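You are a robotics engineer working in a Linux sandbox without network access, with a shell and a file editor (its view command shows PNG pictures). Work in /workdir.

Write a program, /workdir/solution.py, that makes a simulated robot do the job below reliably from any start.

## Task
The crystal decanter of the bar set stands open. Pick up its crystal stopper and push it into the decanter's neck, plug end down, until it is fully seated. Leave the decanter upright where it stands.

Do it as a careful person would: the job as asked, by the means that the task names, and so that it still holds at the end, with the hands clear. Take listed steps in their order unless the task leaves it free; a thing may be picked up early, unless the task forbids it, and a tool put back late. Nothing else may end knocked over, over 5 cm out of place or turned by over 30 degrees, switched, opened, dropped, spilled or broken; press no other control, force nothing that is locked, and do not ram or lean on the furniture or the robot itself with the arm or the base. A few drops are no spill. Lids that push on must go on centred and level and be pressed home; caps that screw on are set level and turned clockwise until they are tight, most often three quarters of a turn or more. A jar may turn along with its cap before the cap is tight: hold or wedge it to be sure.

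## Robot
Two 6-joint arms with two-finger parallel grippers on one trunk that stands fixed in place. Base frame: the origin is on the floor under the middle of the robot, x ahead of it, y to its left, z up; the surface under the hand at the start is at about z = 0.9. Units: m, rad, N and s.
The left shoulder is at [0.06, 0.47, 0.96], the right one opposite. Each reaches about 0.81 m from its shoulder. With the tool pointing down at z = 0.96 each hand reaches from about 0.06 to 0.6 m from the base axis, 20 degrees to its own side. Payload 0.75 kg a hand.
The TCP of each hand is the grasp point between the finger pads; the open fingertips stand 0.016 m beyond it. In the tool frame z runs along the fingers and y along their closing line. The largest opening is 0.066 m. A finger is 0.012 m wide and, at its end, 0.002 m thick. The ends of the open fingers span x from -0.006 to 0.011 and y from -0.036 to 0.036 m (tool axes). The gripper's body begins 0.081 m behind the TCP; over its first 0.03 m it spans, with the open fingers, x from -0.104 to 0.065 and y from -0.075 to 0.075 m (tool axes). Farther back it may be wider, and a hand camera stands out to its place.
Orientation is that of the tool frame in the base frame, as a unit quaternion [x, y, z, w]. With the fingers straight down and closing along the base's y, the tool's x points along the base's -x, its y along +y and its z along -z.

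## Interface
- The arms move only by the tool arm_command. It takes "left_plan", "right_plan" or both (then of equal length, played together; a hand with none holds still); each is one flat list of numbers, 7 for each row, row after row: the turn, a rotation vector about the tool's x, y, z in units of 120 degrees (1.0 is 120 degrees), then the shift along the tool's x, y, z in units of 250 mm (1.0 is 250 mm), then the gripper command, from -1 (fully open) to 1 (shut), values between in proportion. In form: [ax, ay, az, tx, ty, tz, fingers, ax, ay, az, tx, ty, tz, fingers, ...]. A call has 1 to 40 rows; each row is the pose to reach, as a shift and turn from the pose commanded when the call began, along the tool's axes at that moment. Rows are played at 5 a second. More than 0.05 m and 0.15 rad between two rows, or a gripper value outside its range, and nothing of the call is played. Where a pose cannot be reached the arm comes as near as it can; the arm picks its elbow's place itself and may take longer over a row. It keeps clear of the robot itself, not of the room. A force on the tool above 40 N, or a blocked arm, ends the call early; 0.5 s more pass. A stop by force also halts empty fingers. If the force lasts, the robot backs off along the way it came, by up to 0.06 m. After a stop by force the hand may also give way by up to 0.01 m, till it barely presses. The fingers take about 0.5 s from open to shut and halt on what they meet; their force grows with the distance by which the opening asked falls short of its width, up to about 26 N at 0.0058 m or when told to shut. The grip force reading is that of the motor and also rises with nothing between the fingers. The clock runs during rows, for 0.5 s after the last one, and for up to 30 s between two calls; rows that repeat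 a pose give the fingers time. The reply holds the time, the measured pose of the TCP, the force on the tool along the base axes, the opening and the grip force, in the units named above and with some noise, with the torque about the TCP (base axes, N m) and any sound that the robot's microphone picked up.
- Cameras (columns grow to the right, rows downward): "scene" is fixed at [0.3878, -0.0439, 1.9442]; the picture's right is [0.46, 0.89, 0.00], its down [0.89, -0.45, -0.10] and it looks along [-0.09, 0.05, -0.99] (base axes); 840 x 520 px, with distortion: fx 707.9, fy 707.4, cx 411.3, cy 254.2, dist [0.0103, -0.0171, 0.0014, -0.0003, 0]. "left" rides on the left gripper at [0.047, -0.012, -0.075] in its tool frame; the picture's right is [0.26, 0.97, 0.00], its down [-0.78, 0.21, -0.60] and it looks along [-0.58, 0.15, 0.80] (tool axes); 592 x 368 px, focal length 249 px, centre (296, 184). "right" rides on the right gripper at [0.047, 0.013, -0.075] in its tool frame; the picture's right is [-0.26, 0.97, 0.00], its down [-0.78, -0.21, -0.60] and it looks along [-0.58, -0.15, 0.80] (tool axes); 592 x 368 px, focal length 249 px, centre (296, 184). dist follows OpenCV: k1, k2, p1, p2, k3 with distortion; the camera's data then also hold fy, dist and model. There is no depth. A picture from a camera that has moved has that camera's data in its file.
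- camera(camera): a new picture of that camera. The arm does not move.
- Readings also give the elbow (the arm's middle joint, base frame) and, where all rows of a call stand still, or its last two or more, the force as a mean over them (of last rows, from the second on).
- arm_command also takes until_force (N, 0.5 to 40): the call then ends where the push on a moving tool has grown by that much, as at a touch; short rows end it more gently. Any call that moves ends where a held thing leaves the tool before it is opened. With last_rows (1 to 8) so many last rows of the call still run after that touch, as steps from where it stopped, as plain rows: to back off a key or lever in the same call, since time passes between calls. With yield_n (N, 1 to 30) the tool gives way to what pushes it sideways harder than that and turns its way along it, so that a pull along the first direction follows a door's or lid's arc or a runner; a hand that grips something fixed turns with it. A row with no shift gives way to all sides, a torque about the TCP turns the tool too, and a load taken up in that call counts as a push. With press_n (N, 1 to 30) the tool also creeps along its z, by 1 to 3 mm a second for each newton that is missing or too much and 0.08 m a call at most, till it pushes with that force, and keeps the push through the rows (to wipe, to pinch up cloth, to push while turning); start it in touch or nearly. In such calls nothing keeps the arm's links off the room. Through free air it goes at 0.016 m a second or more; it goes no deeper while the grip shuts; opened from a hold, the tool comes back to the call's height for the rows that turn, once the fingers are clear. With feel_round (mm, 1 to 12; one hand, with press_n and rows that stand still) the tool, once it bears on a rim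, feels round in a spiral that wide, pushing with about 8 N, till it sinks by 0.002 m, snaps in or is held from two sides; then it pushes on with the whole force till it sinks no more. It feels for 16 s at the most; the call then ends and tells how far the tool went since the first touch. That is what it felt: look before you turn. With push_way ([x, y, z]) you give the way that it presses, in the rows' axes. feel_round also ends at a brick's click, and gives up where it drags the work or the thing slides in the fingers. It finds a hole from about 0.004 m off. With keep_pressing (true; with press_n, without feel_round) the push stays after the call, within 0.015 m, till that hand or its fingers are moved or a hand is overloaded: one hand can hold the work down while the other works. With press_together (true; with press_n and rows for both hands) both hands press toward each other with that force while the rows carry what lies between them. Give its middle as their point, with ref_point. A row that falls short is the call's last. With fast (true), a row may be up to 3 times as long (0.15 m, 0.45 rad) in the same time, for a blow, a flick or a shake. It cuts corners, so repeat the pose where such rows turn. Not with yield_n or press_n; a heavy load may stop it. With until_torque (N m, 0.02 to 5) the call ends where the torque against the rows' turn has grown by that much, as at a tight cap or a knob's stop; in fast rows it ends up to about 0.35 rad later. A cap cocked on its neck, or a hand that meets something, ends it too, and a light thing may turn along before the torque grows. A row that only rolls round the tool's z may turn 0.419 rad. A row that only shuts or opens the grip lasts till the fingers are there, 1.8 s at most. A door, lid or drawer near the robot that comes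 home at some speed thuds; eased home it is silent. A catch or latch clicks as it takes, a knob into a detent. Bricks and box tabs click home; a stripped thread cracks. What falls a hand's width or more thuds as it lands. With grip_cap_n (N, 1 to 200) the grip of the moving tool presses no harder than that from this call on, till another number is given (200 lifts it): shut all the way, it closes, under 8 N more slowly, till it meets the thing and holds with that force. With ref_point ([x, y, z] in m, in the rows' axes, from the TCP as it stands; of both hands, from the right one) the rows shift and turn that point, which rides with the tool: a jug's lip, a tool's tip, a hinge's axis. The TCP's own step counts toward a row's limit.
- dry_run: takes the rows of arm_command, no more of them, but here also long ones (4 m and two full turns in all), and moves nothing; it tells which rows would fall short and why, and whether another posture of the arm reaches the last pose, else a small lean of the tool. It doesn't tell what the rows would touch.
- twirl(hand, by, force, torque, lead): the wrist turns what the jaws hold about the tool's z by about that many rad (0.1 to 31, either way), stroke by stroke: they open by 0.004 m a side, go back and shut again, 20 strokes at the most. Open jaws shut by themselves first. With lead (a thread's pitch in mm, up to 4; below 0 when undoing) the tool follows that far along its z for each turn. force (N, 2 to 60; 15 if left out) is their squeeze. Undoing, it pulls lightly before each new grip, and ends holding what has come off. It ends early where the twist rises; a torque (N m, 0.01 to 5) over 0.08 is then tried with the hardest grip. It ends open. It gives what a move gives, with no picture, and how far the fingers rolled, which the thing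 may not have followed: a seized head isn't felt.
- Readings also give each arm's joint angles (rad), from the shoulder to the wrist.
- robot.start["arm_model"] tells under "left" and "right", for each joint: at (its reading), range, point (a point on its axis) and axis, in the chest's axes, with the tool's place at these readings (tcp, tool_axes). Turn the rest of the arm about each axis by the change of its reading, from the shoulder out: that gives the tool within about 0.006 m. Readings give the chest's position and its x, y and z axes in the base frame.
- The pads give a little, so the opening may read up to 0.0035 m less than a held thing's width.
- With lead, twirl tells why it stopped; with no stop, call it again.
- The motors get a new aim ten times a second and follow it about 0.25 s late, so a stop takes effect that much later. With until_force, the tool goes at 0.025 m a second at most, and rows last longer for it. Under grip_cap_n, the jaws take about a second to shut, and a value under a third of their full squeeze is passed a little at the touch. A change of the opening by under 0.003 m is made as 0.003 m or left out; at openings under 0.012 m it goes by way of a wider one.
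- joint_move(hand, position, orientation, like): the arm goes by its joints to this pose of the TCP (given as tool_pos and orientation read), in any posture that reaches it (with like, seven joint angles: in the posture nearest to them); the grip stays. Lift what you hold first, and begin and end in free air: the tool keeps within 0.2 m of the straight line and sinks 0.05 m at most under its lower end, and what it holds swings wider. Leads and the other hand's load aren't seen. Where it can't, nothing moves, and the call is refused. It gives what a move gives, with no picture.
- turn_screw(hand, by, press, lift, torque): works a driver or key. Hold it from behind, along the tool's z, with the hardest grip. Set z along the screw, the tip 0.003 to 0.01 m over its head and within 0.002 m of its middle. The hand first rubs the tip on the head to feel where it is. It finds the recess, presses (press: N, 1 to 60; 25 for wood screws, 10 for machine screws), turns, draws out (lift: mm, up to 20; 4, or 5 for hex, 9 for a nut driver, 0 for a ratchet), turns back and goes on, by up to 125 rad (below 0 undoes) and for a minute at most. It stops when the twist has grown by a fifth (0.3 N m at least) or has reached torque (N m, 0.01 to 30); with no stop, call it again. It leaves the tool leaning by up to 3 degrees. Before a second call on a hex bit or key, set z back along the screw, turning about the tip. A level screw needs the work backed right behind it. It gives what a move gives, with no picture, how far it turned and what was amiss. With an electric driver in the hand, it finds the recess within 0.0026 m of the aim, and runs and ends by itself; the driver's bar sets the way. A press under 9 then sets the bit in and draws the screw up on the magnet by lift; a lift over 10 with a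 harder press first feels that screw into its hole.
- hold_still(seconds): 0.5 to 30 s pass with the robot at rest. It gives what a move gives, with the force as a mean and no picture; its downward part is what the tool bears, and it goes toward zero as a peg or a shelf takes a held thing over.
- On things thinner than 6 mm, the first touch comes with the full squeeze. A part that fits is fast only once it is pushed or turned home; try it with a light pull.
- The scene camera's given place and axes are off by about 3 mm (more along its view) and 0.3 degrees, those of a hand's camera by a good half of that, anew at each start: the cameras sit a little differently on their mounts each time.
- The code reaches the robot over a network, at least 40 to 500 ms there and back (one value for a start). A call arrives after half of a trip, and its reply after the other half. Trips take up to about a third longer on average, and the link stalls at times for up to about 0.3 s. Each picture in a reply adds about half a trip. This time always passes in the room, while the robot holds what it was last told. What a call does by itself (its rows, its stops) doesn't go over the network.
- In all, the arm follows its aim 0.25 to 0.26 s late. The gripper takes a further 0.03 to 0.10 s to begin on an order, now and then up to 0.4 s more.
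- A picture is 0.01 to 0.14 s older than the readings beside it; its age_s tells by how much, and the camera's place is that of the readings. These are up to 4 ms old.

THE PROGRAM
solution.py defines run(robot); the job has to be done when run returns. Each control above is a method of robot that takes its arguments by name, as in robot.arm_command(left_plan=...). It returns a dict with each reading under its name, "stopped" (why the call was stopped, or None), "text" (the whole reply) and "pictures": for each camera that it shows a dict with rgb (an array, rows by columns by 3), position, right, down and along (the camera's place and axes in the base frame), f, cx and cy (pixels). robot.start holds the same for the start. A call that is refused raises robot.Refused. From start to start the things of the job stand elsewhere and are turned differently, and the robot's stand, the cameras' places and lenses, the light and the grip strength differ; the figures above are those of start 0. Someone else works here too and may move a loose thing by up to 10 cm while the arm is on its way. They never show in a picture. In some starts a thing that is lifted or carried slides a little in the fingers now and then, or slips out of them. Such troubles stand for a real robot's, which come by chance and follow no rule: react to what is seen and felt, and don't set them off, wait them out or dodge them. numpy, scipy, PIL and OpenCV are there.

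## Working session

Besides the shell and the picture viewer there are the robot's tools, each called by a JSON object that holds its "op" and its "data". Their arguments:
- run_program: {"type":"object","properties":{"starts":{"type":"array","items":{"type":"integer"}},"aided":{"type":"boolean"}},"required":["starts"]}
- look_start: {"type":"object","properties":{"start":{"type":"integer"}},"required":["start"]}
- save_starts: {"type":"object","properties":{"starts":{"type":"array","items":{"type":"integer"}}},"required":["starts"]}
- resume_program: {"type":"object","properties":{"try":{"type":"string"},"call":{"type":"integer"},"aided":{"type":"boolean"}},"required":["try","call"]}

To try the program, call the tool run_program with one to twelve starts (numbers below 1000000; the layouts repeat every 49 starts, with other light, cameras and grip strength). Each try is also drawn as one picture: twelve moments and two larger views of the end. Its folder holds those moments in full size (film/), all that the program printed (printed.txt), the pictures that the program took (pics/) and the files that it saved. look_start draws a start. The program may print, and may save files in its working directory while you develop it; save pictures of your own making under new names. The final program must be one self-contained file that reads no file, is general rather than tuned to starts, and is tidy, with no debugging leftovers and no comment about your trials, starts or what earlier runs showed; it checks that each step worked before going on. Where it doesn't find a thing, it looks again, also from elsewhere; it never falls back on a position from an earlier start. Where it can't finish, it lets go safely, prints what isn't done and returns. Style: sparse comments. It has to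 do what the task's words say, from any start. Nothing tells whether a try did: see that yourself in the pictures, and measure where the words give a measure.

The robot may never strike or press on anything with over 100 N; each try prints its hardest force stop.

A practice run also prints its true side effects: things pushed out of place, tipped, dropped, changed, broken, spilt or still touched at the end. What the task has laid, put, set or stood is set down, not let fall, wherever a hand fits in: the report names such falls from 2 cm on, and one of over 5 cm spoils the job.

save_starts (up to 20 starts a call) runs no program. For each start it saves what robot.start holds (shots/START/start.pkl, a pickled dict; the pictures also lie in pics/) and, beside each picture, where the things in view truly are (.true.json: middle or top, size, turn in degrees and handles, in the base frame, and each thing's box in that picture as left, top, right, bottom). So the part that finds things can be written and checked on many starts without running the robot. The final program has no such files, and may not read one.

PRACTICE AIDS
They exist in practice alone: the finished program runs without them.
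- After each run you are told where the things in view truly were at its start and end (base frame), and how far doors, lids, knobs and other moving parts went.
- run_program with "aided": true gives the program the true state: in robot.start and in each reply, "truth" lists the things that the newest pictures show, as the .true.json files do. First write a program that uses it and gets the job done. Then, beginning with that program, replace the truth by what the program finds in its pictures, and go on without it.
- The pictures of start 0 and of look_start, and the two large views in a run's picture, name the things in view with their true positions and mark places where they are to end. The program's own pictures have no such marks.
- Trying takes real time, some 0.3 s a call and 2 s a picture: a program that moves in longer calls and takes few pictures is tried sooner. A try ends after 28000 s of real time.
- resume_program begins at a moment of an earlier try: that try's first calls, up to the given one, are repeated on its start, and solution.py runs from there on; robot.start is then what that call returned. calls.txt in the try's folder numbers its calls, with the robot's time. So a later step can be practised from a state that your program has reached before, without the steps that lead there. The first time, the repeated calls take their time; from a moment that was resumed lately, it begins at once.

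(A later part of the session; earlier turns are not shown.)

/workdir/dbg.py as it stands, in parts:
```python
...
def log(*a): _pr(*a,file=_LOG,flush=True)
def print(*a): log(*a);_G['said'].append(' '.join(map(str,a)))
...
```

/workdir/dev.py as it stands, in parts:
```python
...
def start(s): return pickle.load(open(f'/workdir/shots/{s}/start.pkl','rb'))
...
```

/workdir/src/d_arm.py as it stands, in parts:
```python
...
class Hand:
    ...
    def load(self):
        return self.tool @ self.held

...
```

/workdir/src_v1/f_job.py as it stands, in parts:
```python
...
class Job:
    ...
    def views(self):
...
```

```bash
cd /workdir && grep -v -E "tile|settle|fit pick" runs/023_start19/log.txt | cut -c1-200 | head -190
```

```text
    TRUE sto [0.43, 0.2, 0.932] y-90.0 t0 dec [0.377, -0.092, 0.994] y-83.0 t0
== survey t None call 0
  search 2.5s [('0.28', [375.0, -93.0], 0), ('0.16', [715.0, 111.0], 0), ('0.13', [384.0, -100.0], 0), ('0.10', [404.0, -87.0], 0)]
  look right placed [-9.3  0.2  4.   1.1  1.1  2.8]
  identify D [ 374.7  -93.  1004. ] ['0.28'] [ 375.   -92.4 1004. ] 0
  search 4.9s [('0.40', [427.0, 200.0], 0), ('0.24', [445.0, 180.0], 66), ('0.22', [690.0, 164.0], 66), ('0.19', [426.0, 179.0], 66)]
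  look left placed [-5.4 -1.5  3.6  1.4 -2.4 -4.3]
  identify S [427.  200.5 948.7] ['0.33', '0.15', '0.16', '0.16', '0.17'] [426.9 200.5 948.7] 0
== pick t 20.1 call 6 left (array([ 0. ,  0. , 48.7]), 155)
  look left placed [ 0.9  0.3 -1.  -0.2  0.5 -0.3]
  look left placed [ 0.   0.2 -0.3  0.   0.   0. ]
  look left - [0. 0. 0. 0. 0. 0.]
    TRUE sto [0.428, 0.201, 0.965] y-90.0 t1 dec [0.377, -0.092, 0.994] y-83.0 t0
  look left - [0. 0. 0. 0. 0. 0.] held 0.44 d [0.  0.4 0.2] [0.2 0.3 0.1] at [423.3 201.8 935.4]
== set_down t 43.4 call 17 left (array([340., 120., 900.]), 0)
    TRUE sto [0.345, 0.118, 0.984] y-135.0 t1 dec [0.377, -0.092, 0.994] y-83.0 t0
  look left placed [-0.1 -0.6 -0.5  0.   0.1  0. ] held 0.37 d [2.4 0.2 6.3] [ 0.1 -0.3  0.1] at [341.1 117.8 954.1]
    call 21 t 53.9 [0.347, 0.1205, 0.9536] [1.3, -4.9, 16.1] 0.0605 
    call 23 t 57.9 [0.347, 0.1203, 0.9539] [-0.4, 2.3, -1.8] 0.066 
    TRUE sto [0.345, 0.117, 0.932] y-135.0 t0 dec [0.377, -0.092, 0.994] y-83.0 t0
  look left - [0. 0. 0. 0. 0. 0.]
  fit release S 0.44 [341.6 118.  901.7] d [-1.8  2.   0.4  1.2  1.3  0.1]
    call 25 t 61.1 [0.3468, 0.1208, 0.9923] [0.3, 0.0, -9.6] 0.066 
    call 26 t 63.2 [0.3383, 0.1304, 1.0194] [0.3, 0.0, -9.2] 0.066 
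== pick t 63.2 call 26 right (array([ 0. ,  0. , 48.7]), 140)
  look right placed [ 4.6 -2.6 -4.2 -0.2  0.4 -0.2]
  look right placed [ 0.4  0.6 -0.4 -0.1 -0.  -0. ]
  look right - [0. 0. 0. 0. 0. 0.]
    TRUE sto [0.346, 0.118, 0.956] y-134.0 t1 dec [0.377, -0.092, 0.994] y-83.0 t0
  look right - [0. 0. 0. 0. 0. 0.] held 0.42 d [-0.3  1.7  0.8] [-0.8 -0.1 -0.4] at [341.  116.  925.6]
== insert t 97.3 call 41 right
    call 42 t 100.5 [0.3527, 0.1155, 1.0325] [0.4, -0.5, 0.9] 0.0 stopped in row 5 (right hand): the held thing left the tool; the commanded pose is now the measured one
Trouble: the stopper slipped out of the fingers.
== survey t 105.4 call 44
    TRUE dec [0.377, -0.092, 0.994] y-83.0 t0
  search 1.8s [('0.27', [375.0, -93.0], 0), ('0.16', [715.0, 111.0], 0), ('0.15', [375.0, -108.0], 0), ('0.13', [682.0, 144.0], 0)]
  look right placed [-0.3 -0.5  1.2  0.  -0.1 -0.2]
  identify D [ 374.8  -92.9 1004. ] ['0.30'] [ 375.3  -92.6 1004. ] 0
    TRUE sto [0.344, 0.108, 0.924] y-126.0 t65 dec [0.377, -0.092, 0.994] y-83.0 t0
  look left placed [-0.5 -0.   0.5  0.  -0.1 -0. ]
  identify S [334.5  98.  930. ] ['0.14', '0.22', '0.36', '0.26', '0.23'] [331.3  95.5 931. ] 66
== pick t 129.5 call 51 left (array([ 0. ,  0. , 48.7]), 120)
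  look left placed [ 0.2 -0.1 -0.   0.1  0.1  0.1]
  look left placed [ 0.1 -0.  -0.3  0.   0.  -0.1]
  look left - [0. 0. 0. 0. 0. 0.]
    TRUE sto [0.343, 0.11, 0.957] y-128.0 t66 dec [0.377, -0.092, 0.994] y-83.0 t0
  look left - [0. 0. 0. 0. 0. 0.] held 0.37 d [0.1 0.4 0.4] [-0.2 -0.4 -0.3] at [356.6 134.2 944.9]
== set_down t 157.7 call 64 left (array([340., 120., 900.]), 0)
    TRUE sto [0.341, 0.122, 0.988] y-136.0 t1 dec [0.377, -0.092, 0.994] y-83.0 t0
  look left placed [ 0.3  0.6 -0.8  0.1 -0.   0.1] held 0.32 d [-0.3 -0.3  0.8] [-0.3  0.9  0.6] at [338.3 122.8 956.6]
    call 68 t 170.1 [0.3442, 0.123, 0.9498] [3.3, 1.1, 12.2] 0.0605 
    call 70 t 174.1 [0.3438, 0.1233, 0.9494] [7.9, -3.2, -0.7] 0.066 
    TRUE sto [0.343, 0.12, 0.932] y-136.0 t0 dec [0.377, -0.092, 0.994] y-83.0 t0
  look left - [0. 0. 0. 0. 0. 0.]
  fit release S 0.37 [340.4 120.8 900.9] d [ 0.8  0.9  0.2  1.1 -1.3 -0.1]
    call 72 t 177.3 [0.3429, 0.1244, 0.9854] [-2.4, 0.3, -8.1] 0.066 
    call 73 t 179.4 [0.3614, 0.1438, 1.0009] [-16.9, 7.0, -2.4] 0.066 
== pick t 179.4 call 73 right (array([ 0. ,  0. , 48.7]), 140)
  look right placed [-0.   0.2 -1.1 -0.1 -0.   0. ]
  look right placed [-0.1  0.1  0.3  0.1  0.  -0. ]
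  look right - [0. 0. 0. 0. 0. 0.]
    TRUE sto [0.343, 0.12, 0.955] y-136.0 t2 dec [0.377, -0.092, 0.994] y-83.0 t0
  look right - [0. 0. 0. 0. 0. 0.] held 0.41 d [1.  1.5 1.3] [-0.5 -2.8  0.1] at [339.8 119.1 924.1]
== insert t 215.8 call 88 right
    call 89 t 219.1 [0.3508, 0.1146, 1.033] [-4.7, -12.6, -5.6] 0.0 stopped in row 6 (right hand): the held thing left the tool; the commanded pose is now the measured one
Trouble: the stopper slipped out of the fingers.
== survey t 224.0 call 91
    TRUE dec [0.377, -0.092, 0.994] y-83.0 t0
  search 1.4s [('0.28', [375.0, -93.0], 0), ('0.16', [715.0, 111.0], 0), ('0.16', [375.0, -108.0], 0), ('0.11', [328.0, -94.0], 0)]
  look right placed [-0.  -0.2  1.   0.  -0.1 -0.1]
  identify D [ 374.7  -93.  1004. ] ['0.28'] [ 375.4  -92.5 1004. ] 0
    TRUE sto [0.322, 0.104, 0.93] y-119.0 t90 dec [0.377, -0.092, 0.994] y-83.0 t0
  look left placed [-0.5  0.1  0.4 -0.1  0.   0. ]
  identify S [317.   97.5 930. ] ['0.14', '0.15', '0.24', '0.30', '0.18'] [310.6  89.7 930.5] 90
== nudge t 247.2 call 98
  look left placed [-0.2 -0.5  1.  -0.1 -0.1  0. ]
    call 104 t 270.4 [0.3451, 0.099, 0.9242] [-7.5, 13.4, -1.4] 0.0 
== survey t 278.2 call 106
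    TRUE sto [0.369, 0.132, 0.924] y-114.0 t65 dec [0.377, -0.092, 0.994] y-83.0 t0
  search 1.6s [('0.27', [375.0, -93.0], 0), ('0.16', [715.0, 111.0], 0), ('0.14', [375.0, -107.0], 0), ('0.11', [328.0, -94.0], 0)]
  look right placed [-0.2 -0.3  0.1 -0.   0.  -0. ]
  identify D [ 374.7  -92.9 1004. ] ['0.28'] [ 375.3  -92.6 1004. ] 0
  look left placed [ 0.3  0.4 -0.4  0.1  0.1  0. ]
  identify S [362.5 122.8 930. ] ['0.16', '0.22', '0.36', '0.24', '0.24'] [359.1 118.2 931. ] 66
== pick t 299.5 call 113 left (array([-0. ,  0. , 48.7]), 140)
  look left placed [ 0.5 -0.5 -0.3 -0.   0.1 -0.2]
  look left placed [-0.  -0.3  0.2 -0.  -0.   0. ]
  look left - [0. 0. 0. 0. 0. 0.]
    TRUE sto [0.37, 0.135, 0.961] y-116.0 t66 dec [0.377, -0.092, 0.994] y-83.0 t0
  look left - [0. 0. 0. 0. 0. 0.] held 0.36 d [-0.6 -0.7  0.9] [-0.5  0.8 -0.2] at [377.5 161.2 949. ]
== set_down t 328.0 call 126 left (array([340.,  90., 900.]), 0)
    call 127 t 331.0 [0.3639, 0.1239, 1.0161] [-8.8, 14.3, -7.8] 0.0 stopped in row 7 (left hand): the held thing left the tool; the commanded pose is now the measured one
Trouble: the stopper slipped out of the fingers.
== survey t 335.9 call 129
    TRUE dec [0.377, -0.092, 0.994] y-83.0 t0
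  search 1.3s [('0.28', [375.0, -93.0], 0), ('0.16', [715.0, 111.0], 0), ('0.15', [375.0, -107.0], 0), ('0.13', [679.0, 110.0], 0)]
    TRUE sto [0.336, 0.06, 0.932] y86.0 t180 dec [0.377, -0.092, 0.994] y-83.0 t0
  look right placed [-0.4  0.1  0.1  0.   0.   0. ]
  identify D [ 374.8  -93.1 1004. ] ['0.29'] [ 375.2  -92.6 1004. ] 0
  look left placed [-0.7  0.2 -0.2  0.1  0.1 -0. ]
  identify S [334.   54.6 930. ] ['0.12', '0.29', '0.17', '0.15', '0.17'] [333.2  59.4 914.8] 180
== pick t 356.7 call 136 left (array([ 0. ,  9.2, 39.5]), 45)
  look left placed [ 0.1  0.6 -0.2  0.1  0.   0. ]
  look left placed [-0.  -0.5  0.2 -0.1  0.  -0. ]
  look left - [0. 0. 0. 0. 0. 0.]
    TRUE sto [0.336, 0.06, 0.966] y86.0 t180 dec [0.377, -0.092, 0.994] y-83.0 t0
  look left - [0. 0. 0. 0. 0. 0.] held 0.28 d [-1.   0.8  0.9] [ 0.7 -0.   0.5] at [332.5  60.  998.4]
== set_down t 383.0 call 149 left (array([393.8, 371.3, 941.5]), 102)
    TRUE sto [0.384, 0.344, 0.984] y-110.0 t95 dec [0.377, -0.092, 0.994] y-83.0 t0
  look left placed [ 0.7  1.6 -0.6  0.2 -0.1 -0. ] held 0.36 d [-1.4 -0.2  8. ] [0.2 6.7 0.2] at [396.  372.6 989.3]
    call 153 t 398.8 [0.3801, 0.3395, 0.953] [1.4, 3.3, 22.9] 0.0605 
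    call 155 t 402.6 [0.38, 0.3407, 0.9526] [8.7, -1.2, 0.3] 0.066 
    TRUE sto [0.394, 0.362, 0.924] y60.0 t65 dec [0.377, -0.092, 0.994] y-83.0 t0
  look left - [0. 0. 0. 0. 0. 0.]
  fit release S 0.13 [396.7 377.4 947.2] d [ 1.7  4.1  1.4 -0.9  0.2  1. ]
    call 157 t 405.9 [0.3783, 0.3432, 0.9919] [-1.2, 0.2, -9.0] 0.066 
    call 158 t 407.8 [0.3848, 0.3551, 1.0184] [-0.7, -1.4, -8.8] 0.066 
== survey t 407.8 call 158
  search 1.5s [('0.27', [375.0, -93.0], 0), ('0.15', [716.0, 111.0], 0), ('0.15', [683.0, 144.0], 0), ('0.15', [375.0, -106.0], 0)]
  look right placed [-0.2 -0.1  0.1 -0.1  0.   0.1]
  identify D [ 374.7  -93.  1004. ] ['0.29'] [ 375.1  -92.4 1004. ] 0
  look left placed [-0.9  0.4  0.2 -0.1  0.1  0. ]
  identify S [383.4 352.7 930. ] ['0.18', '0.21', '0.34', '0.26', '0.22'] [381.4 349.3 931. ] 66
== pick t 427.7 call 165 left (array([-0. ,  0. , 48.7]), 125)
  look left placed [ 0.7 -0.6  0.2 -0.1 -0.  -0.2]
  look left placed [-0.1  0.2 -0.7  0.   0.1  0.1]
  look left - [0. 0. 0. 0. 0. 0.]
    TRUE sto [0.392, 0.363, 0.961] y59.0 t65 dec [0.377, -0.092, 0.994] y-83.0 t0
  look left - [0. 0. 0. 0. 0. 0.] held 0.36 d [0.  0.2 0.5] [-0.1 -0.5  0.2] at [402.5 389.9 948.3]
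== insert t 452.2 call 176 left
    TRUE sto [0.404, 0.021, 1.132] y127.0 t26 dec [0.377, -0.092, 0.994] y-83.0 t0
  look left NOT PLACED [0. 0. 0. 0. 0. 0.] held 0.38 d [ 0.1 -0.1 -0.2] [-0.1  0.1 -0.1] at [ 391.6   33.6 1105. ]
  fit insert D 0.44 [374.5 -90.6 901.5] d [-0.6  1.8  1.5  0.   0.   0. ]
    TRUE sto [0.379, -0.095, 1.135] y119.0 t1 dec [0.377, -0.092, 0.994] y-83.0 t0
  look left - [0. 0. 0. 0. 0. 0.] held 0.36 d [-0.1  0.3  0.6] [ 0.  -0.1 -0.1] at [ 376.7  -93.1 1103. ]
  fit insert D 0.12 [373.3 -89.9 901.5] d [-1.2  0.7  0.   0.   0.   0. ]
    TRUE sto [0.376, -0.093, 1.128] y120.0 t0 dec [0.377, -0.092, 0.994] y-83.0 t0
  look left - [0. 0. 0. 0. 0. 0.] held 0.34 d [-0.1  0.   0. ] [-0.1  0.  -0.1] at [ 373.4  -91.6 1096.4]
  fit insert D 0.18 [372.2 -88.8 901.5] d [-2.3  1.8  0.   0.   0.   0. ]
    call 188 t 477.9 [0.3764, -0.0872, 1.1343] [14.8, -24.2, 9.6] 0.0605 
    call 189 t 490.5 [0.3875, -0.0895, 1.1071] [-3.5, 6.8, -5.8] 0.0605 the left tool went since the first touch: [0.0126, -0.0039, -0.0275] | stopped in row 15 (left hand): it sank and bears again, o
Trouble: the plug did not find the mouth.
== insert t 495.0 call 191 left
    TRUE sto [0.406, 0.024, 1.161] y138.0 t88 dec [0.377, -0.092, 0.994] y-83.0 t0
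  look left placed [ 0.1 -0.8  1.1 -0.2 -0.1 -0. ] held 0.29 d [-10.   -0.2 -16.7] [-0.7 17.1 -0.1] at [ 384.4   47.2 1150.5]
  fit insert D 0.40 [374.7 -92.4 901.5] d [ 2.6 -3.7  0.   0.   0.   0. ]
    TRUE sto [0.383, -0.109, 1.134] y119.0 t47 dec [0.377, -0.092, 0.994] y-83.0 t0
  look left - [0. 0. 0. 0. 0. 0.] held 0.15 d [0. 0. 0.] [0. 0. 0.] at [ 374.2  -95.  1108.1]
  fit insert D 0.34 [375.9 -92.9 901.5] d [ 1.1 -0.5  0.   0.   0.   0. ]
    TRUE sto [0.386, -0.107, 1.123] y119.0 t46 dec [0.377, -0.092, 0.994] y-83.0 t0
  look left - [0. 0. 0. 0. 0. 0.] held 0.15 d [0. 0. 0.] [0. 0. 0.] at [ 376.4  -94.  1096.7]
  fit insert D 0.25 [375.5 -92.5 901.5] d [-0.4  0.4  0.   0.   0.   0. ]
    call 203 t 519.2 [0.386, -0.1029, 1.1125] [4.0, -8.3, 5.3] 0.0605 
== press t 519.2 call 203 left
    call 204 t 521.6 [0.3859, -0.1036, 1.1082] [8.8, -14.3, 9.2] 0.0605 
    call 205 t 525.7 [0.3843, -0.0999, 1.0994] [-8.0, 4.1, -3.4] 0.0405 heard: thud | stopped in row 16 (left hand): the force on the tool changed by as much as was asked; the commanded pose now lies 
    call 206 t 527.3 [0.3848, -0.1002, 1.1004] [-0.9, 0.2, 0.7] 0.0 
Trouble: the stopper slipped out of the fingers.
== survey t 533.1 call 208
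    TRUE sto [0.464, -0.235, 0.924] y122.0 t65 dec [0.377, -0.091, 0.994] y-83.0 t0
  search 1.4s [('0.25', [375.0, -93.0], 0), ('0.16', [358.0, -94.0], 0), ('0.15', [715.0, 111.0], 0), ('0.15', [682.0, 144.0], 0)]
  look right placed [ 0.4 -0.3  0.  -0.  -0.  -0.1]
  identify D [ 375.1  -92.8 1004. ] ['0.27'] [ 375.4  -92.  1004. ] 0
== on_decanter t 544.5 call 213
  look right placed [-0.2  0.3  0.1  0.  -0.   0. ]
  on_decanter: none
  look right placed [ 0.3 -0.9 -0.8 -0.   0.1 -0. ]
  identify S [ 457.6 -227.1  930. ] ['0.17', '0.21', '0.38', '0.28', '0.26'] [ 454. -223.  931.] 66
== pick t 560.2 call 221 right (array([ 0. ,  0. , 48.7]), 115)
  look right placed [ 1.5  0.9  0.7  0.1 -0.2  0. ]
  look right placed [-0.2  0.5 -0.2 -0.   0.   0. ]
  look right - [0. 0. 0. 0. 0. 0.]
    TRUE sto [0.463, -0.235, 0.955] y124.0 t65 dec [0.377, -0.091, 0.994] y-83.0 t0
  look right - [0. 0. 0. 0. 0. 0.] held 0.41 d [-0.3  0.5  0.3] [ 0.2 -0.7  0. ] at [ 476.2 -261.   944.5]
== insert t 591.3 call 236 right
    TRUE sto [0.443, -0.205, 1.168] y99.0 t93 dec [0.377, -0.091, 0.994] y-83.0 t0
  look right placed [-0.3  0.3  0.2  0.1  0.1  0.1] held 0.34 d [-0.  -0.2  0.3] [-0.1 -0.1  0.1] at [ 438.5 -175.1 1171.8]
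  fit insert D 0.29 [374.5 -92.3 900. ] d [-0.9 -0.3  0.   0.   0.   0. ]
    TRUE sto [0.376, -0.091, 1.145] y104.0 t1 dec [0.377, -0.091, 0.994] y-83.0 t0
  look right - [0. 0. 0. 0. 0. 0.] held 0.36 d [ 0.   0.2 -0.1] [0.3 0.3 0.1] at [ 374.   -92.7 1116.2]
  fit insert D 0.31 [376.3 -91.8 900. ] d [1.8 0.5 0.  0.  0.  0. ]
    TRUE sto [0.377, -0.09, 1.129] y105.0 t1 dec [0.377, -0.091, 0.994] y-83.0 t0
  look right - [0. 0. 0. 0. 0. 0.] held 0.36 d [-0.1  0.   0.1] [ 0.1 -0.1  0. ] at [ 375.5  -92.  1099.7]
  fit insert D 0.31 [376.2 -92.  900. ] d [-0.1 -0.2  0.   0.   0.   0. ]
    call 249 t 627.3 [0.3727, -0.0858, 1.1254] [8.6, 3.8, 14.3] 0.0607 
    call 250 t 636.9 [0.3747, -0.0833, 1.097] [-8.0, -6.3, -3.4] 0.0605 the right tool went since the first touch: [0.0031, 0.0024, -0.0284] | stopped in row 15 (right hand): it sank and bears again, 
== press t 636.9 call 250 right
    call 251 t 638.8 [0.3745, -0.0818, 1.0969] [-1.2, -2.6, 7.1] 0.0605 
    call 252 t 641.0 [0.3713, -0.0809, 1.0958] [-7.2, -5.1, -2.4] 0.0605 stopped in row 6 (right hand): the force on the tool changed by as much as was asked; the commanded pose now lies on the row's 
    call 253 t 644.8 [0.3698, -0.0822, 1.0934] [-6.6, -4.8, -3.0] 0.0607 stopped in row 14 (right hand): the force on the tool changed by as much as was asked; the commanded pose now lies on the row's
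```

View /workdir/runs/023_start19/film.png

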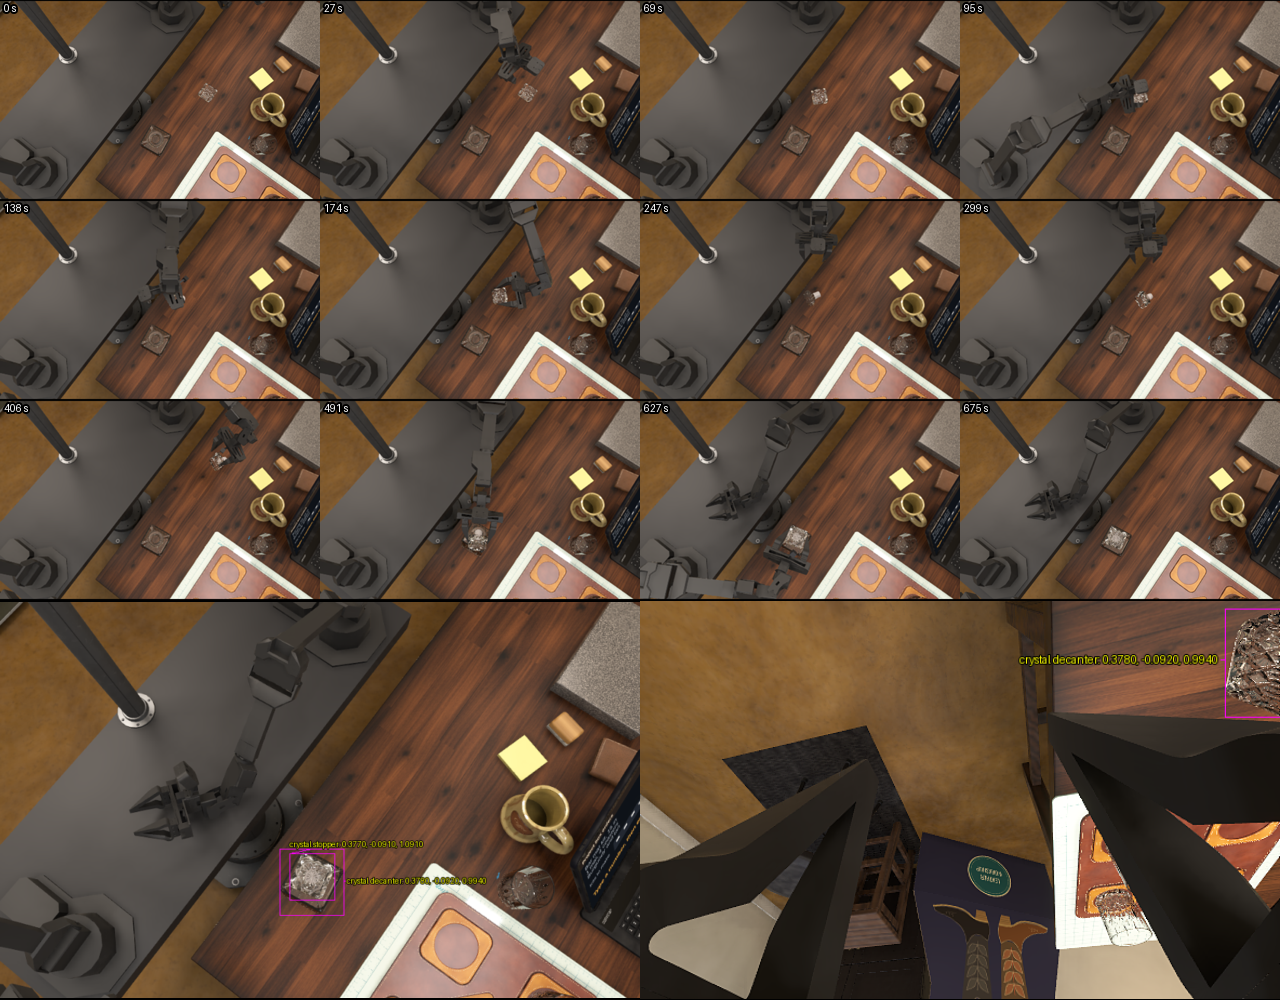

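```bash
cd /workdir && sed -n '186,232p' runs/023_start19/calls.txt | cut -c1-260; grep -v -E "tile|settle|fit pick" runs/023_start19/log.txt | cut -c1-400 | tail -22
```

```text
186 474.1 s arm_command
187 475.6 s arm_command
188 477.9 s arm_command
189 490.5 s arm_command
190 492.4 s arm_command
191 495.0 s arm_command
192 499.3 s arm_command
193 499.7 s camera
194 504.9 s arm_command
195 505.3 s camera
196 507.9 s arm_command
197 509.4 s arm_command
198 510.9 s arm_command
199 511.3 s camera
200 513.9 s arm_command
201 515.4 s arm_command
202 516.9 s arm_command
203 519.2 s arm_command
204 521.6 s arm_command
205 525.7 s arm_command
206 527.3 s arm_command
207 530.7 s arm_command
208 533.1 s arm_command
209 534.7 s arm_command
210 535.1 s camera
211 540.4 s arm_command
212 544.5 s arm_command
213 544.9 s camera
214 548.8 s arm_command
215 549.9 s arm_command
216 552.2 s arm_command
217 552.6 s camera
218 554.9 s arm_command
219 556.9 s arm_command
220 560.2 s arm_command
221 560.6 s camera
222 564.2 s arm_command
223 566.3 s arm_command
224 571.9 s arm_command
225 572.3 s camera
226 576.4 s arm_command
227 577.9 s arm_command
228 579.5 s arm_command
229 579.9 s camera
230 582.5 s arm_command
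231 584.1 s arm_command
232 584.5 s camera
  look right - [0. 0. 0. 0. 0. 0.] held 0.36 d [-0.1  0.   0.1] [ 0.1 -0.1  0. ] at [ 375.5  -92.  1099.7]
  fit insert D 0.31 [376.2 -92.  900. ] d [-0.1 -0.2  0.   0.   0.   0. ]
    call 249 t 627.3 [0.3727, -0.0858, 1.1254] [8.6, 3.8, 14.3] 0.0607 
    call 250 t 636.9 [0.3747, -0.0833, 1.097] [-8.0, -6.3, -3.4] 0.0605 the right tool went since the first touch: [0.0031, 0.0024, -0.0284] | stopped in row 15 (right hand): it sank and bears again, or is held from two sides; the commanded pose is now the measured one
== press t 636.9 call 250 right
    call 251 t 638.8 [0.3745, -0.0818, 1.0969] [-1.2, -2.6, 7.1] 0.0605 
    call 252 t 641.0 [0.3713, -0.0809, 1.0958] [-7.2, -5.1, -2.4] 0.0605 stopped in row 6 (right hand): the force on the tool changed by as much as was asked; the commanded pose now lies on the row's line, as far along as the tool got
    call 253 t 644.8 [0.3698, -0.0822, 1.0934] [-6.6, -4.8, -3.0] 0.0607 stopped in row 14 (right hand): the force on the tool changed by as much as was asked; the commanded pose now lies on the row's line, as far along as the tool got
    call 254 t 650.4 [0.3675, -0.084, 1.0596] [-3.9, -2.1, -2.3] 0.0495 stopped in row 22 (right hand): the held thing left the tool; the commanded pose is now the measured one
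    call 255 t 652.6 [0.3675, -0.084, 1.0597] [2.2, 1.2, 1.6] 0.066 
    TRUE sto [0.377, -0.091, 1.091] y103.0 t0 dec [0.378, -0.092, 0.994] y-82.0 t0
  look right - [0. 0. 0. 0. 0. 0.]
  fit release S 0.13 [ 376.1  -80.1 1025.6] d [ 0.8  1.3  0.9  0.2  0.  -1.1]
    call 257 t 655.8 [0.3688, -0.0829, 1.0948] [0.8, -0.2, -7.7] 0.066 
    call 258 t 657.9 [0.3739, -0.1094, 1.1016] [13.2, 8.4, 0.5] 0.066 
== on_decanter t 657.9 call 258
    call 259 t 659.1 [0.0015, -0.1921, 0.9095] [-1.2, 17.4, 9.5] 0.066 
    call 260 t 660.2 [0.0013, -0.1923, 0.9095] [-1.5, 16.2, 10.3] 0.066 
    call 261 t 666.7 [0.3005, -0.1858, 1.2235] [2.4, 0.4, -7.9] 0.066 
  look right placed [-0.4 -0.7 -0.   0.   0.1 -0. ]
  on_decanter 0.40 gl 1.00 depth 27.3 lean 0.1 [ 375.1  -92.1 1061.7    0.1    0.    12.6]
The stopper is seated.
```

```bash
cd /workdir && ls runs/023_start19 runs/023_start19/pics | head -30; python - <<'E'
import pickle,numpy as np
np.set_printoptions(precision=2,suppress=True,linewidth=200)
V=pickle.load(open('runs/023_start19/views.pkl','rb'))
for v in V[-32:]:
    print(v['pic'],v['hand'],v['who'],v['q'],v['tool'][:3,3], (v['error'][:6]*57.3))
E
cat > solution.py <<'E'
def run(robot):
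    print(robot.start['text'])
E
```

```text
runs/023_start19:
calls.txt
film
film.png
fits.jpg
log.txt
pics
printed.txt
solution.py
views.pkl

runs/023_start19/pics:
000_left.json
000_left.png
000_right.json
000_right.png
000_scene.json
000_scene.png
001_scene.json
001_scene.png
004_right.json
004_right.png
008_left.json
008_left.png
011_left.json
011_left.png
015_left.json
015_left.png
017_left.json
017_left.png
39 right inspect [ 0.88 -0.31  1.34 -0.05  1.59  0.02] [ 0.26 -0.23  1.25] [-1.19  0.34 -0.6   3.39  0.08 -2.38]
40 left inspect [ 0.95 -0.25  1.91  0.03  0.98  0.03] [0.27 0.16 1.06] [-0.32  0.07 -0.11  0.41 -0.97 -5.49]
41 left pick [ 0.5  -0.04  1.93  0.81  1.07 -1.4 ] [0.33 0.17 1.02] [-0.34  0.11 -0.1   0.37 -0.98 -5.48]
42 left pick [ 0.64  0.13  1.93  0.93  0.84 -1.46] [0.34 0.11 0.97] [-0.32  0.1  -0.14  0.42 -0.93 -5.46]
43 left pick [ 0.69  0.21  1.91  0.97  0.79 -1.51] [0.33 0.09 0.94] [-0.32  0.1  -0.14  0.42 -0.93 -5.46]
44 left pick [ 0.73  0.22  1.83  0.91  0.79 -1.39] [0.33 0.07 0.96] [-0.32  0.1  -0.14  0.42 -0.93 -5.46]
45 left set_down [0.11 0.11 1.74 0.48 1.56 1.19] [0.38 0.34 1.  ] [-0.32  0.14 -0.25  0.23 -0.89 -5.44]
46 left release [0.15 0.12 1.86 0.42 1.37 1.17] [0.38 0.34 0.95] [-0.32  0.14 -0.25  0.23 -0.89 -5.44]
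48 right inspect [ 0.88 -0.32  1.35 -0.05  1.59  0.02] [ 0.26 -0.23  1.25] [-1.16  0.35 -0.61  3.41  0.15 -2.43]
49 left inspect [ 0.33 -0.78  2.26  0.01  1.15  0.07] [0.27 0.39 1.07] [-0.33  0.14 -0.33  0.32 -0.8  -5.41]
50 left pick [ 0.54 -0.03  1.58 -0.19  1.62 -1.47] [0.37 0.32 1.07] [-0.32  0.17 -0.34  0.37 -0.89 -5.54]
51 left pick [ 0.5  -0.01  1.84 -0.21  1.33 -1.45] [0.38 0.34 0.99] [-0.34  0.2  -0.32  0.37 -0.87 -5.48]
52 left pick [ 0.48  0.02  1.91 -0.22  1.23 -1.44] [0.38 0.35 0.96] [-0.34  0.2  -0.32  0.37 -0.87 -5.48]
53 left pick [ 0.46  0.01  1.88 -0.21  1.27 -1.47] [0.38 0.35 0.97] [-0.34  0.2  -0.32  0.37 -0.87 -5.48]
54 left insert [0.91 0.66 0.34 0.01 1.68 0.1 ] [0.41 0.02 1.15] [-0.34  0.2  -0.32  0.37 -0.87 -5.48]
55 left insert [1.05 0.53 0.77 0.01 0.93 0.09] [ 0.38 -0.09  1.15] [-0.34  0.2  -0.32  0.37 -0.87 -5.48]
56 left insert [ 1.06  0.49  0.86 -0.01  0.88  0.1 ] [ 0.37 -0.09  1.15] [-0.34  0.2  -0.32  0.37 -0.87 -5.48]
57 left insert [ 0.91  0.64  0.31 -0.02  1.69  0.11] [0.4  0.02 1.17] [-0.33  0.16 -0.33  0.41 -1.05 -5.48]
58 left insert [1.05 0.41 1.18 0.05 0.34 0.04] [ 0.38 -0.11  1.14] [-0.33  0.16 -0.33  0.41 -1.05 -5.48]
59 left insert [1.05 0.41 1.22 0.07 0.29 0.02] [ 0.38 -0.1   1.13] [-0.33  0.16 -0.33  0.41 -1.05 -5.48]
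61 right inspect [ 0.88 -0.33  1.38 -0.05  1.58  0.01] [ 0.26 -0.23  1.24] [-1.18  0.35 -0.61  3.35  0.15 -2.37]
62 right inspect [ 0.89 -0.16  1.29 -0.05  1.51  0.03] [ 0.3  -0.19  1.22] [-1.15  0.35 -0.61  3.36  0.13 -2.39]
63 right inspect [ 0.58 -0.36  2.01 -0.08  0.96  0.05] [ 0.36 -0.29  1.07] [-1.23  0.38 -0.57  3.39  0.11 -2.42]
64 right pick [ 0.62  0.44  0.9  -0.1   1.81  1.64] [ 0.45 -0.22  1.08] [-1.2   0.28 -0.46  3.35 -0.06 -2.44]
65 right pick [ 0.6   0.4   1.25 -0.09  1.49  1.65] [ 0.46 -0.22  0.99] [-1.16  0.29 -0.46  3.35 -0.04 -2.41]
66 right pick [ 0.6   0.41  1.34 -0.08  1.4   1.64] [ 0.45 -0.22  0.96] [-1.16  0.29 -0.46  3.35 -0.04 -2.41]
67 right pick [ 0.59  0.42  1.31 -0.08  1.44  1.64] [ 0.45 -0.22  0.96] [-1.16  0.29 -0.46  3.35 -0.04 -2.41]
68 right insert [ 0.39  0.3   0.9   0.44  1.77 -1.1 ] [ 0.44 -0.22  1.17] [-1.12  0.28 -0.46  3.46  0.01 -2.4 ]
69 right insert [0.54 0.19 1.37 1.06 1.34 1.75] [ 0.37 -0.09  1.16] [-1.12  0.28 -0.46  3.46  0.01 -2.4 ]
70 right insert [0.53 0.2  1.41 1.07 1.32 1.69] [ 0.38 -0.09  1.15] [-1.12  0.28 -0.46  3.46  0.01 -2.4 ]
71 right release [0.52 0.24 1.74 1.39 1.19 1.24] [ 0.38 -0.09  1.07] [-1.12  0.28 -0.46  3.46  0.01 -2.4 ]
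72 right inspect [ 0.88 -0.19  1.31 -0.02  1.49 -0.  ] [ 0.29 -0.19  1.23] [-1.13  0.24 -0.46  3.5   0.08 -2.33]
```

{"op": "resume_program", "data": {"try": "runs/023_start19", "call": 208}}

```text
start 19: the program ran to its end; ended at 533 s after 0 calls; force stops 0; side effects: none; picture: runs/024_start19/film.png
truly, at the start (base frame, m): crystal decanter middle [0.377, -0.092, 0.994], turned -83.0 degrees; crystal stopper middle [0.43, 0.2, 0.932], turned -90.0 degrees; sticky notes middle [0.585, 0.405, 0.905], turned -108.0 degrees; felt buffing block middle [0.625, 0.515, 0.916], turned -15.0 degrees
truly, at the end (base frame, m): crystal decanter middle [0.377, -0.091, 0.994], turned -83.0 degrees; crystal stopper middle [0.464, -0.235, 0.924], turned 122.0 degrees
truly, parts that move: tablet lid turns from 0 (shut) to 126 (open) degrees: 126.5 at the start, 126.5 to 126.5 on the way, 126.5 at the end
clock: 533.1
left_tool_pos: [0.389, -0.1002, 1.2454]
left_orientation: [0.363, 0.689, -0.336, 0.531]
left_wrist_force: [-12.2, 16.1, -11.1]
left_mean force: [-10.19, 15.21, -9.99]
left_ft_torque: [-0.33, -0.27, 0.04]
left_width: 0.066
left_grasp_force: 0.1
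left_joint angles: [1.047, 0.405, 0.0, 0.911, 0.003, 0.468, 0.073]
left_elbow: [0.146, 0.32, 1.212]
right_tool_pos: [0.2798, -0.4672, 1.2033]
right_orientation: [0.027, 0.998, -0.052, 0.02]
right_wrist_force: [0.7, -0.5, -0.2]
right_mean force: [0.77, -0.2, 0.62]
right_ft_torque: [0.0, 0.03, 0.02]
right_width: 0.066
right_grasp_force: 0.0
right_joint angles: [0.112, -0.367, 0.0, 1.449, -0.12, 2.03, 0.11]
right_elbow: [0.0091, -0.476, 1.2609]
left joints allow a turn about the tool's z of: [3.142, -2.967]
chest position: [-0.0003, 0.0, 0.96]
chest axes: [[1.0, 0.0, 0.0], [0.0, 1.0, 0.0], [0.0, 0.0, 1.0]]
```

```bash
cd /workdir && cat > solution.py <<'E'
def run(robot):
    print([l for l in robot.start['text'].split('\n') if not l.startswith(('right','chest'))], robot.start['stopped'])
E
```

```text
(no output)
```

{"op": "resume_program", "data": {"try": "runs/023_start19", "call": 205}}

```text
start 19: the program ran to its end; ended at 526 s after 0 calls; force stops 0; side effects: none; picture: runs/025_start19/film.png
truly, at the start (base frame, m): crystal decanter middle [0.377, -0.092, 0.994], turned -83.0 degrees; crystal stopper middle [0.43, 0.2, 0.932], turned -90.0 degrees; sticky notes middle [0.585, 0.405, 0.905], turned -108.0 degrees; felt buffing block middle [0.625, 0.515, 0.916], turned -15.0 degrees
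truly, at the end (base frame, m): crystal decanter middle [0.377, -0.091, 0.994], turned -83.0 degrees; crystal stopper middle [0.461, -0.229, 0.926], turned 122.0 degrees; leather coaster middle [0.681, -0.017, 0.911], turned -90.0 degrees; leather coaster middle [0.681, -0.225, 0.911], turned -90.0 degrees; leather bar mat middle [0.785, -0.121, 0.908], turned -90.0 degrees
truly, parts that move: tablet lid turns from 0 (shut) to 126 (open) degrees: 126.5 at the start, 126.5 to 126.5 on the way, 126.5 at the end
['clock: 525.7', 'left_tool_pos: [0.3846, -0.0998, 1.0991]', 'left_orientation: [0.37, 0.694, -0.333, 0.519]', 'left_wrist_force: [-8.7, 3.1, -2.3]', 'left_ft_torque: [-0.26, -0.17, 0.23]', 'left_width: 0.0405', 'left_grasp_force: 0.0', 'left_joint angles: [1.051, 0.393, 0.0, 1.407, 0.627, 0.016, -0.548]', 'left_elbow: [0.1439, 0.323, 1.2149]', "left joints allow a turn about the tool's z of: [3.84, -5.236]", 'heard: thud', "stopped in row 16 (left hand): the force on the tool changed by as much as was asked; the commanded pose now lies on the row's line, as far along as the tool got"] stopped in row 16 (left hand): the force on the tool changed by as much as was asked; the commanded pose now lies on the row's line, as far along as the tool got
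```

{"op": "resume_program", "data": {"try": "runs/023_start19", "call": 206}}

```text
start 19: the program ran to its end; ended at 527 s after 0 calls; force stops 0; side effects: none; picture: runs/026_start19/film.png
truly, at the start (base frame, m): crystal decanter middle [0.377, -0.092, 0.994], turned -83.0 degrees; crystal stopper middle [0.43, 0.2, 0.932], turned -90.0 degrees; sticky notes middle [0.585, 0.405, 0.905], turned -108.0 degrees; felt buffing block middle [0.625, 0.515, 0.916], turned -15.0 degrees
truly, at the end (base frame, m): crystal decanter middle [0.377, -0.091, 0.994], turned -83.0 degrees; crystal stopper middle [0.464, -0.235, 0.924], turned 122.0 degrees; cut glass tumbler middle [0.678, -0.224, 0.958], turned -69.0 degrees; leather coaster middle [0.681, -0.017, 0.911], turned -90.0 degrees; leather coaster middle [0.681, -0.225, 0.911], turned -90.0 degrees; leather bar mat middle [0.785, -0.121, 0.908], turned -90.0 degrees
['clock: 527.3', 'left_tool_pos: [0.3848, -0.1, 1.1004]', 'left_orientation: [0.369, 0.694, -0.334, 0.52]', 'left_wrist_force: [-1.7, 0.0, 0.6]', 'left_ft_torque: [0.15, 0.03, -0.11]', 'left_width: 0.0', 'left_grasp_force: 15.6', 'left_joint angles: [1.051, 0.391, 0.0, 1.405, 0.641, 0.016, -0.56]', 'left_elbow: [0.1439, 0.323, 1.2149]', "left hand out of reach, approached as far as the arm can: row 3 (row 3: the arm can't take that pose from this posture; short by 0.004 m and 0.0 rad)", "left joints allow a turn about the tool's z of: [6.109, -5.934]"] None
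```

{"op": "resume_program", "data": {"try": "runs/023_start19", "call": 209}}

```text
start 19: the program ran to its end; ended at 535 s after 0 calls; force stops 0; side effects: none; picture: runs/027_start19/film.png
truly, at the start (base frame, m): crystal decanter middle [0.377, -0.092, 0.994], turned -83.0 degrees; crystal stopper middle [0.43, 0.2, 0.932], turned -90.0 degrees; sticky notes middle [0.585, 0.405, 0.905], turned -108.0 degrees; felt buffing block middle [0.625, 0.515, 0.916], turned -15.0 degrees
truly, at the end (base frame, m): crystal decanter middle [0.377, -0.091, 0.994], turned -83.0 degrees; crystal stopper middle [0.464, -0.235, 0.924], turned 122.0 degrees
['clock: 534.7', 'left_tool_pos: [0.3878, -0.0945, 1.3252]', 'left_orientation: [0.352, 0.677, -0.344, 0.548]', 'left_wrist_force: [-1.7, -1.1, 3.7]', 'left_ft_torque: [-0.21, -0.19, 0.08]', 'left_width: 0.066', 'left_grasp_force: 0.0', 'left_joint angles: [1.047, 0.611, 0.0, 0.29, -0.009, 0.834, 0.087]', 'left_elbow: [0.1699, 0.279, 1.1719]', 'left hand out of reach, approached as far as the arm can: row 3 (row 3: the arm is stretched; short by 0.037 m and 0.017 rad)', "left joints allow a turn about the tool's z of: [3.142, -2.967]"] None
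```

```bash
cd /workdir && cat > rel.py <<'E'
import sys,glob,re,pickle,numpy as np
for d in sorted(sum([glob.glob('runs/%s_start*'%a) for a in sys.argv[1:]],[])):
    L=open(d+'/log.txt').read().split('\n')
    V=[v for v in pickle.load(open(d+'/views.pkl','rb')) if v['who']=='release']
    idx=[i for i,l in enumerate(L) if 'fit release' in l]
    for v,i in zip(V,idx):
        if v['tool'][2,3]<1.05: continue
        ac=v['tool'][:3,1]
        num=lambda s:np.array([float(x) for x in re.findall(r'-?\d+\.?\d*',s)])
        calls=lambda r:[(num(re.findall(r'\[.*?\]',l)[0]),l) for l in r if l.startswith('    call')]
        before=calls(L[max(0,i-12):i]);after=calls(L[i:i+7])
        br=re.findall(r'\[.*?\]',L[i]);dd=num(br[1])
        p=[c[0] for c in before[-3:]]+[c[0] for c in after[:3] if c[0][2]<before[-1][0][2]+.045]
        print(d[5:],'sc',L[i].split()[3],'vis %.1f'%(dd[:3]@ac),'steps',np.round(np.diff(np.array(p),axis=0)@ac*1000,1),'q3 %.2f tilt %.0f'%(v['q'][3],180-np.degrees(np.arccos(v['tool'][2,2]))),[re.findall('heard: \w+',c[1]) for c in before[-3:]+after if 'heard' in c[1]])
E
python rel.py 022 023
```

```text
022_start11 sc 0.31 vis -2.0 steps [-0.6  0.1 -0.8 -4.1] q3 0.02 tilt 50 [['heard: snap']]
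022_start12 sc 0.40 vis -1.1 steps [0.1 0.2 0.4] q3 -0.06 tilt 56 [['heard: snap']]
022_start13 sc 0.39 vis -0.1 steps [-0.5  0.6  0.9] q3 -0.12 tilt 55 [['heard: snap']]
022_start14 sc 0.32 vis 0.0 steps [-0.2 -0.1  1. ] q3 0.04 tilt 56 [['heard: snap']]
022_start16 sc 0.32 vis -1.6 steps [-0.1  0.   0.4] q3 -0.04 tilt 45 [['heard: snap']]
022_start17 sc 0.38 vis 0.8 steps [-1.4  0.4  1.6] q3 -0.08 tilt 44 [['heard: snap']]
022_start18 sc 0.37 vis 2.4 steps [ 0.1  0.2 -0.4] q3 -0.11 tilt 49 [['heard: snap']]
022_start2 sc 0.32 vis -1.0 steps [ 0.3  0.2 -0.8] q3 0.00 tilt 45 [['heard: snap']]
022_start5 sc 0.50 vis 0.1 steps [-0.   0.   0.9] q3 -0.06 tilt 50 [['heard: snap']]
022_start7 sc 0.30 vis -2.7 steps [-0.9  0.1 -0.2] q3 0.11 tilt 45 [['heard: snap']]
022_start9 sc 0.34 vis -0.4 steps [ 0.  -0.2  0.7] q3 0.06 tilt 50 [['heard: snap']]
023_start15 sc 0.35 vis 1.0 steps [-0.8  0.2  0.4] q3 0.06 tilt 42 [['heard: snap']]
023_start16 sc 0.29 vis 1.5 steps [-0.1 -0.   1.8  1.4] q3 -0.04 tilt 45 [['heard: snap'], ['heard: pop']]
023_start17 sc 0.36 vis 1.1 steps [-2.1  0.1  2.3] q3 -0.09 tilt 44 [['heard: snap']]
023_start19 sc 0.13 vis 1.1 steps [-3.600e+00  0.000e+00  2.500e+00  1.000e-01 -3.867e+02] q3 1.39 tilt 76 []
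023_start20 sc 0.47 vis 0.5 steps [-0.1 -0.  -0.1] q3 0.02 tilt 51 [['heard: snap']]
023_start22 sc 0.32 vis -1.6 steps [ 0.1 -0.2  0.6] q3 0.06 tilt 45 [['heard: snap']]
023_start23 sc 0.29 vis -0.0 steps [ 0.2  0.1 -2.1] q3 0.06 tilt 54 [['heard: snap']]
023_start24 sc 0.29 vis 0.6 steps [-1.2 -0.  -0.1] q3 0.09 tilt 35 [['heard: snap']]/workdir/rel.py:14: SyntaxWarning: invalid escape sequence '\w'
  print(d[5:],'sc',L[i].split()[3],'vis %.1f'%(dd[:3]@ac),'steps',np.round(np.diff(np.array(p),axis=0)@ac*1000,1),'q3 %.2f tilt %.0f'%(v['q'][3],180-np.degrees(np.arccos(v['tool'][2,2]))),[re.findall('heard: \w+',c[1]) for c in before[-3:]+after if 'heard' in c[1]])
```

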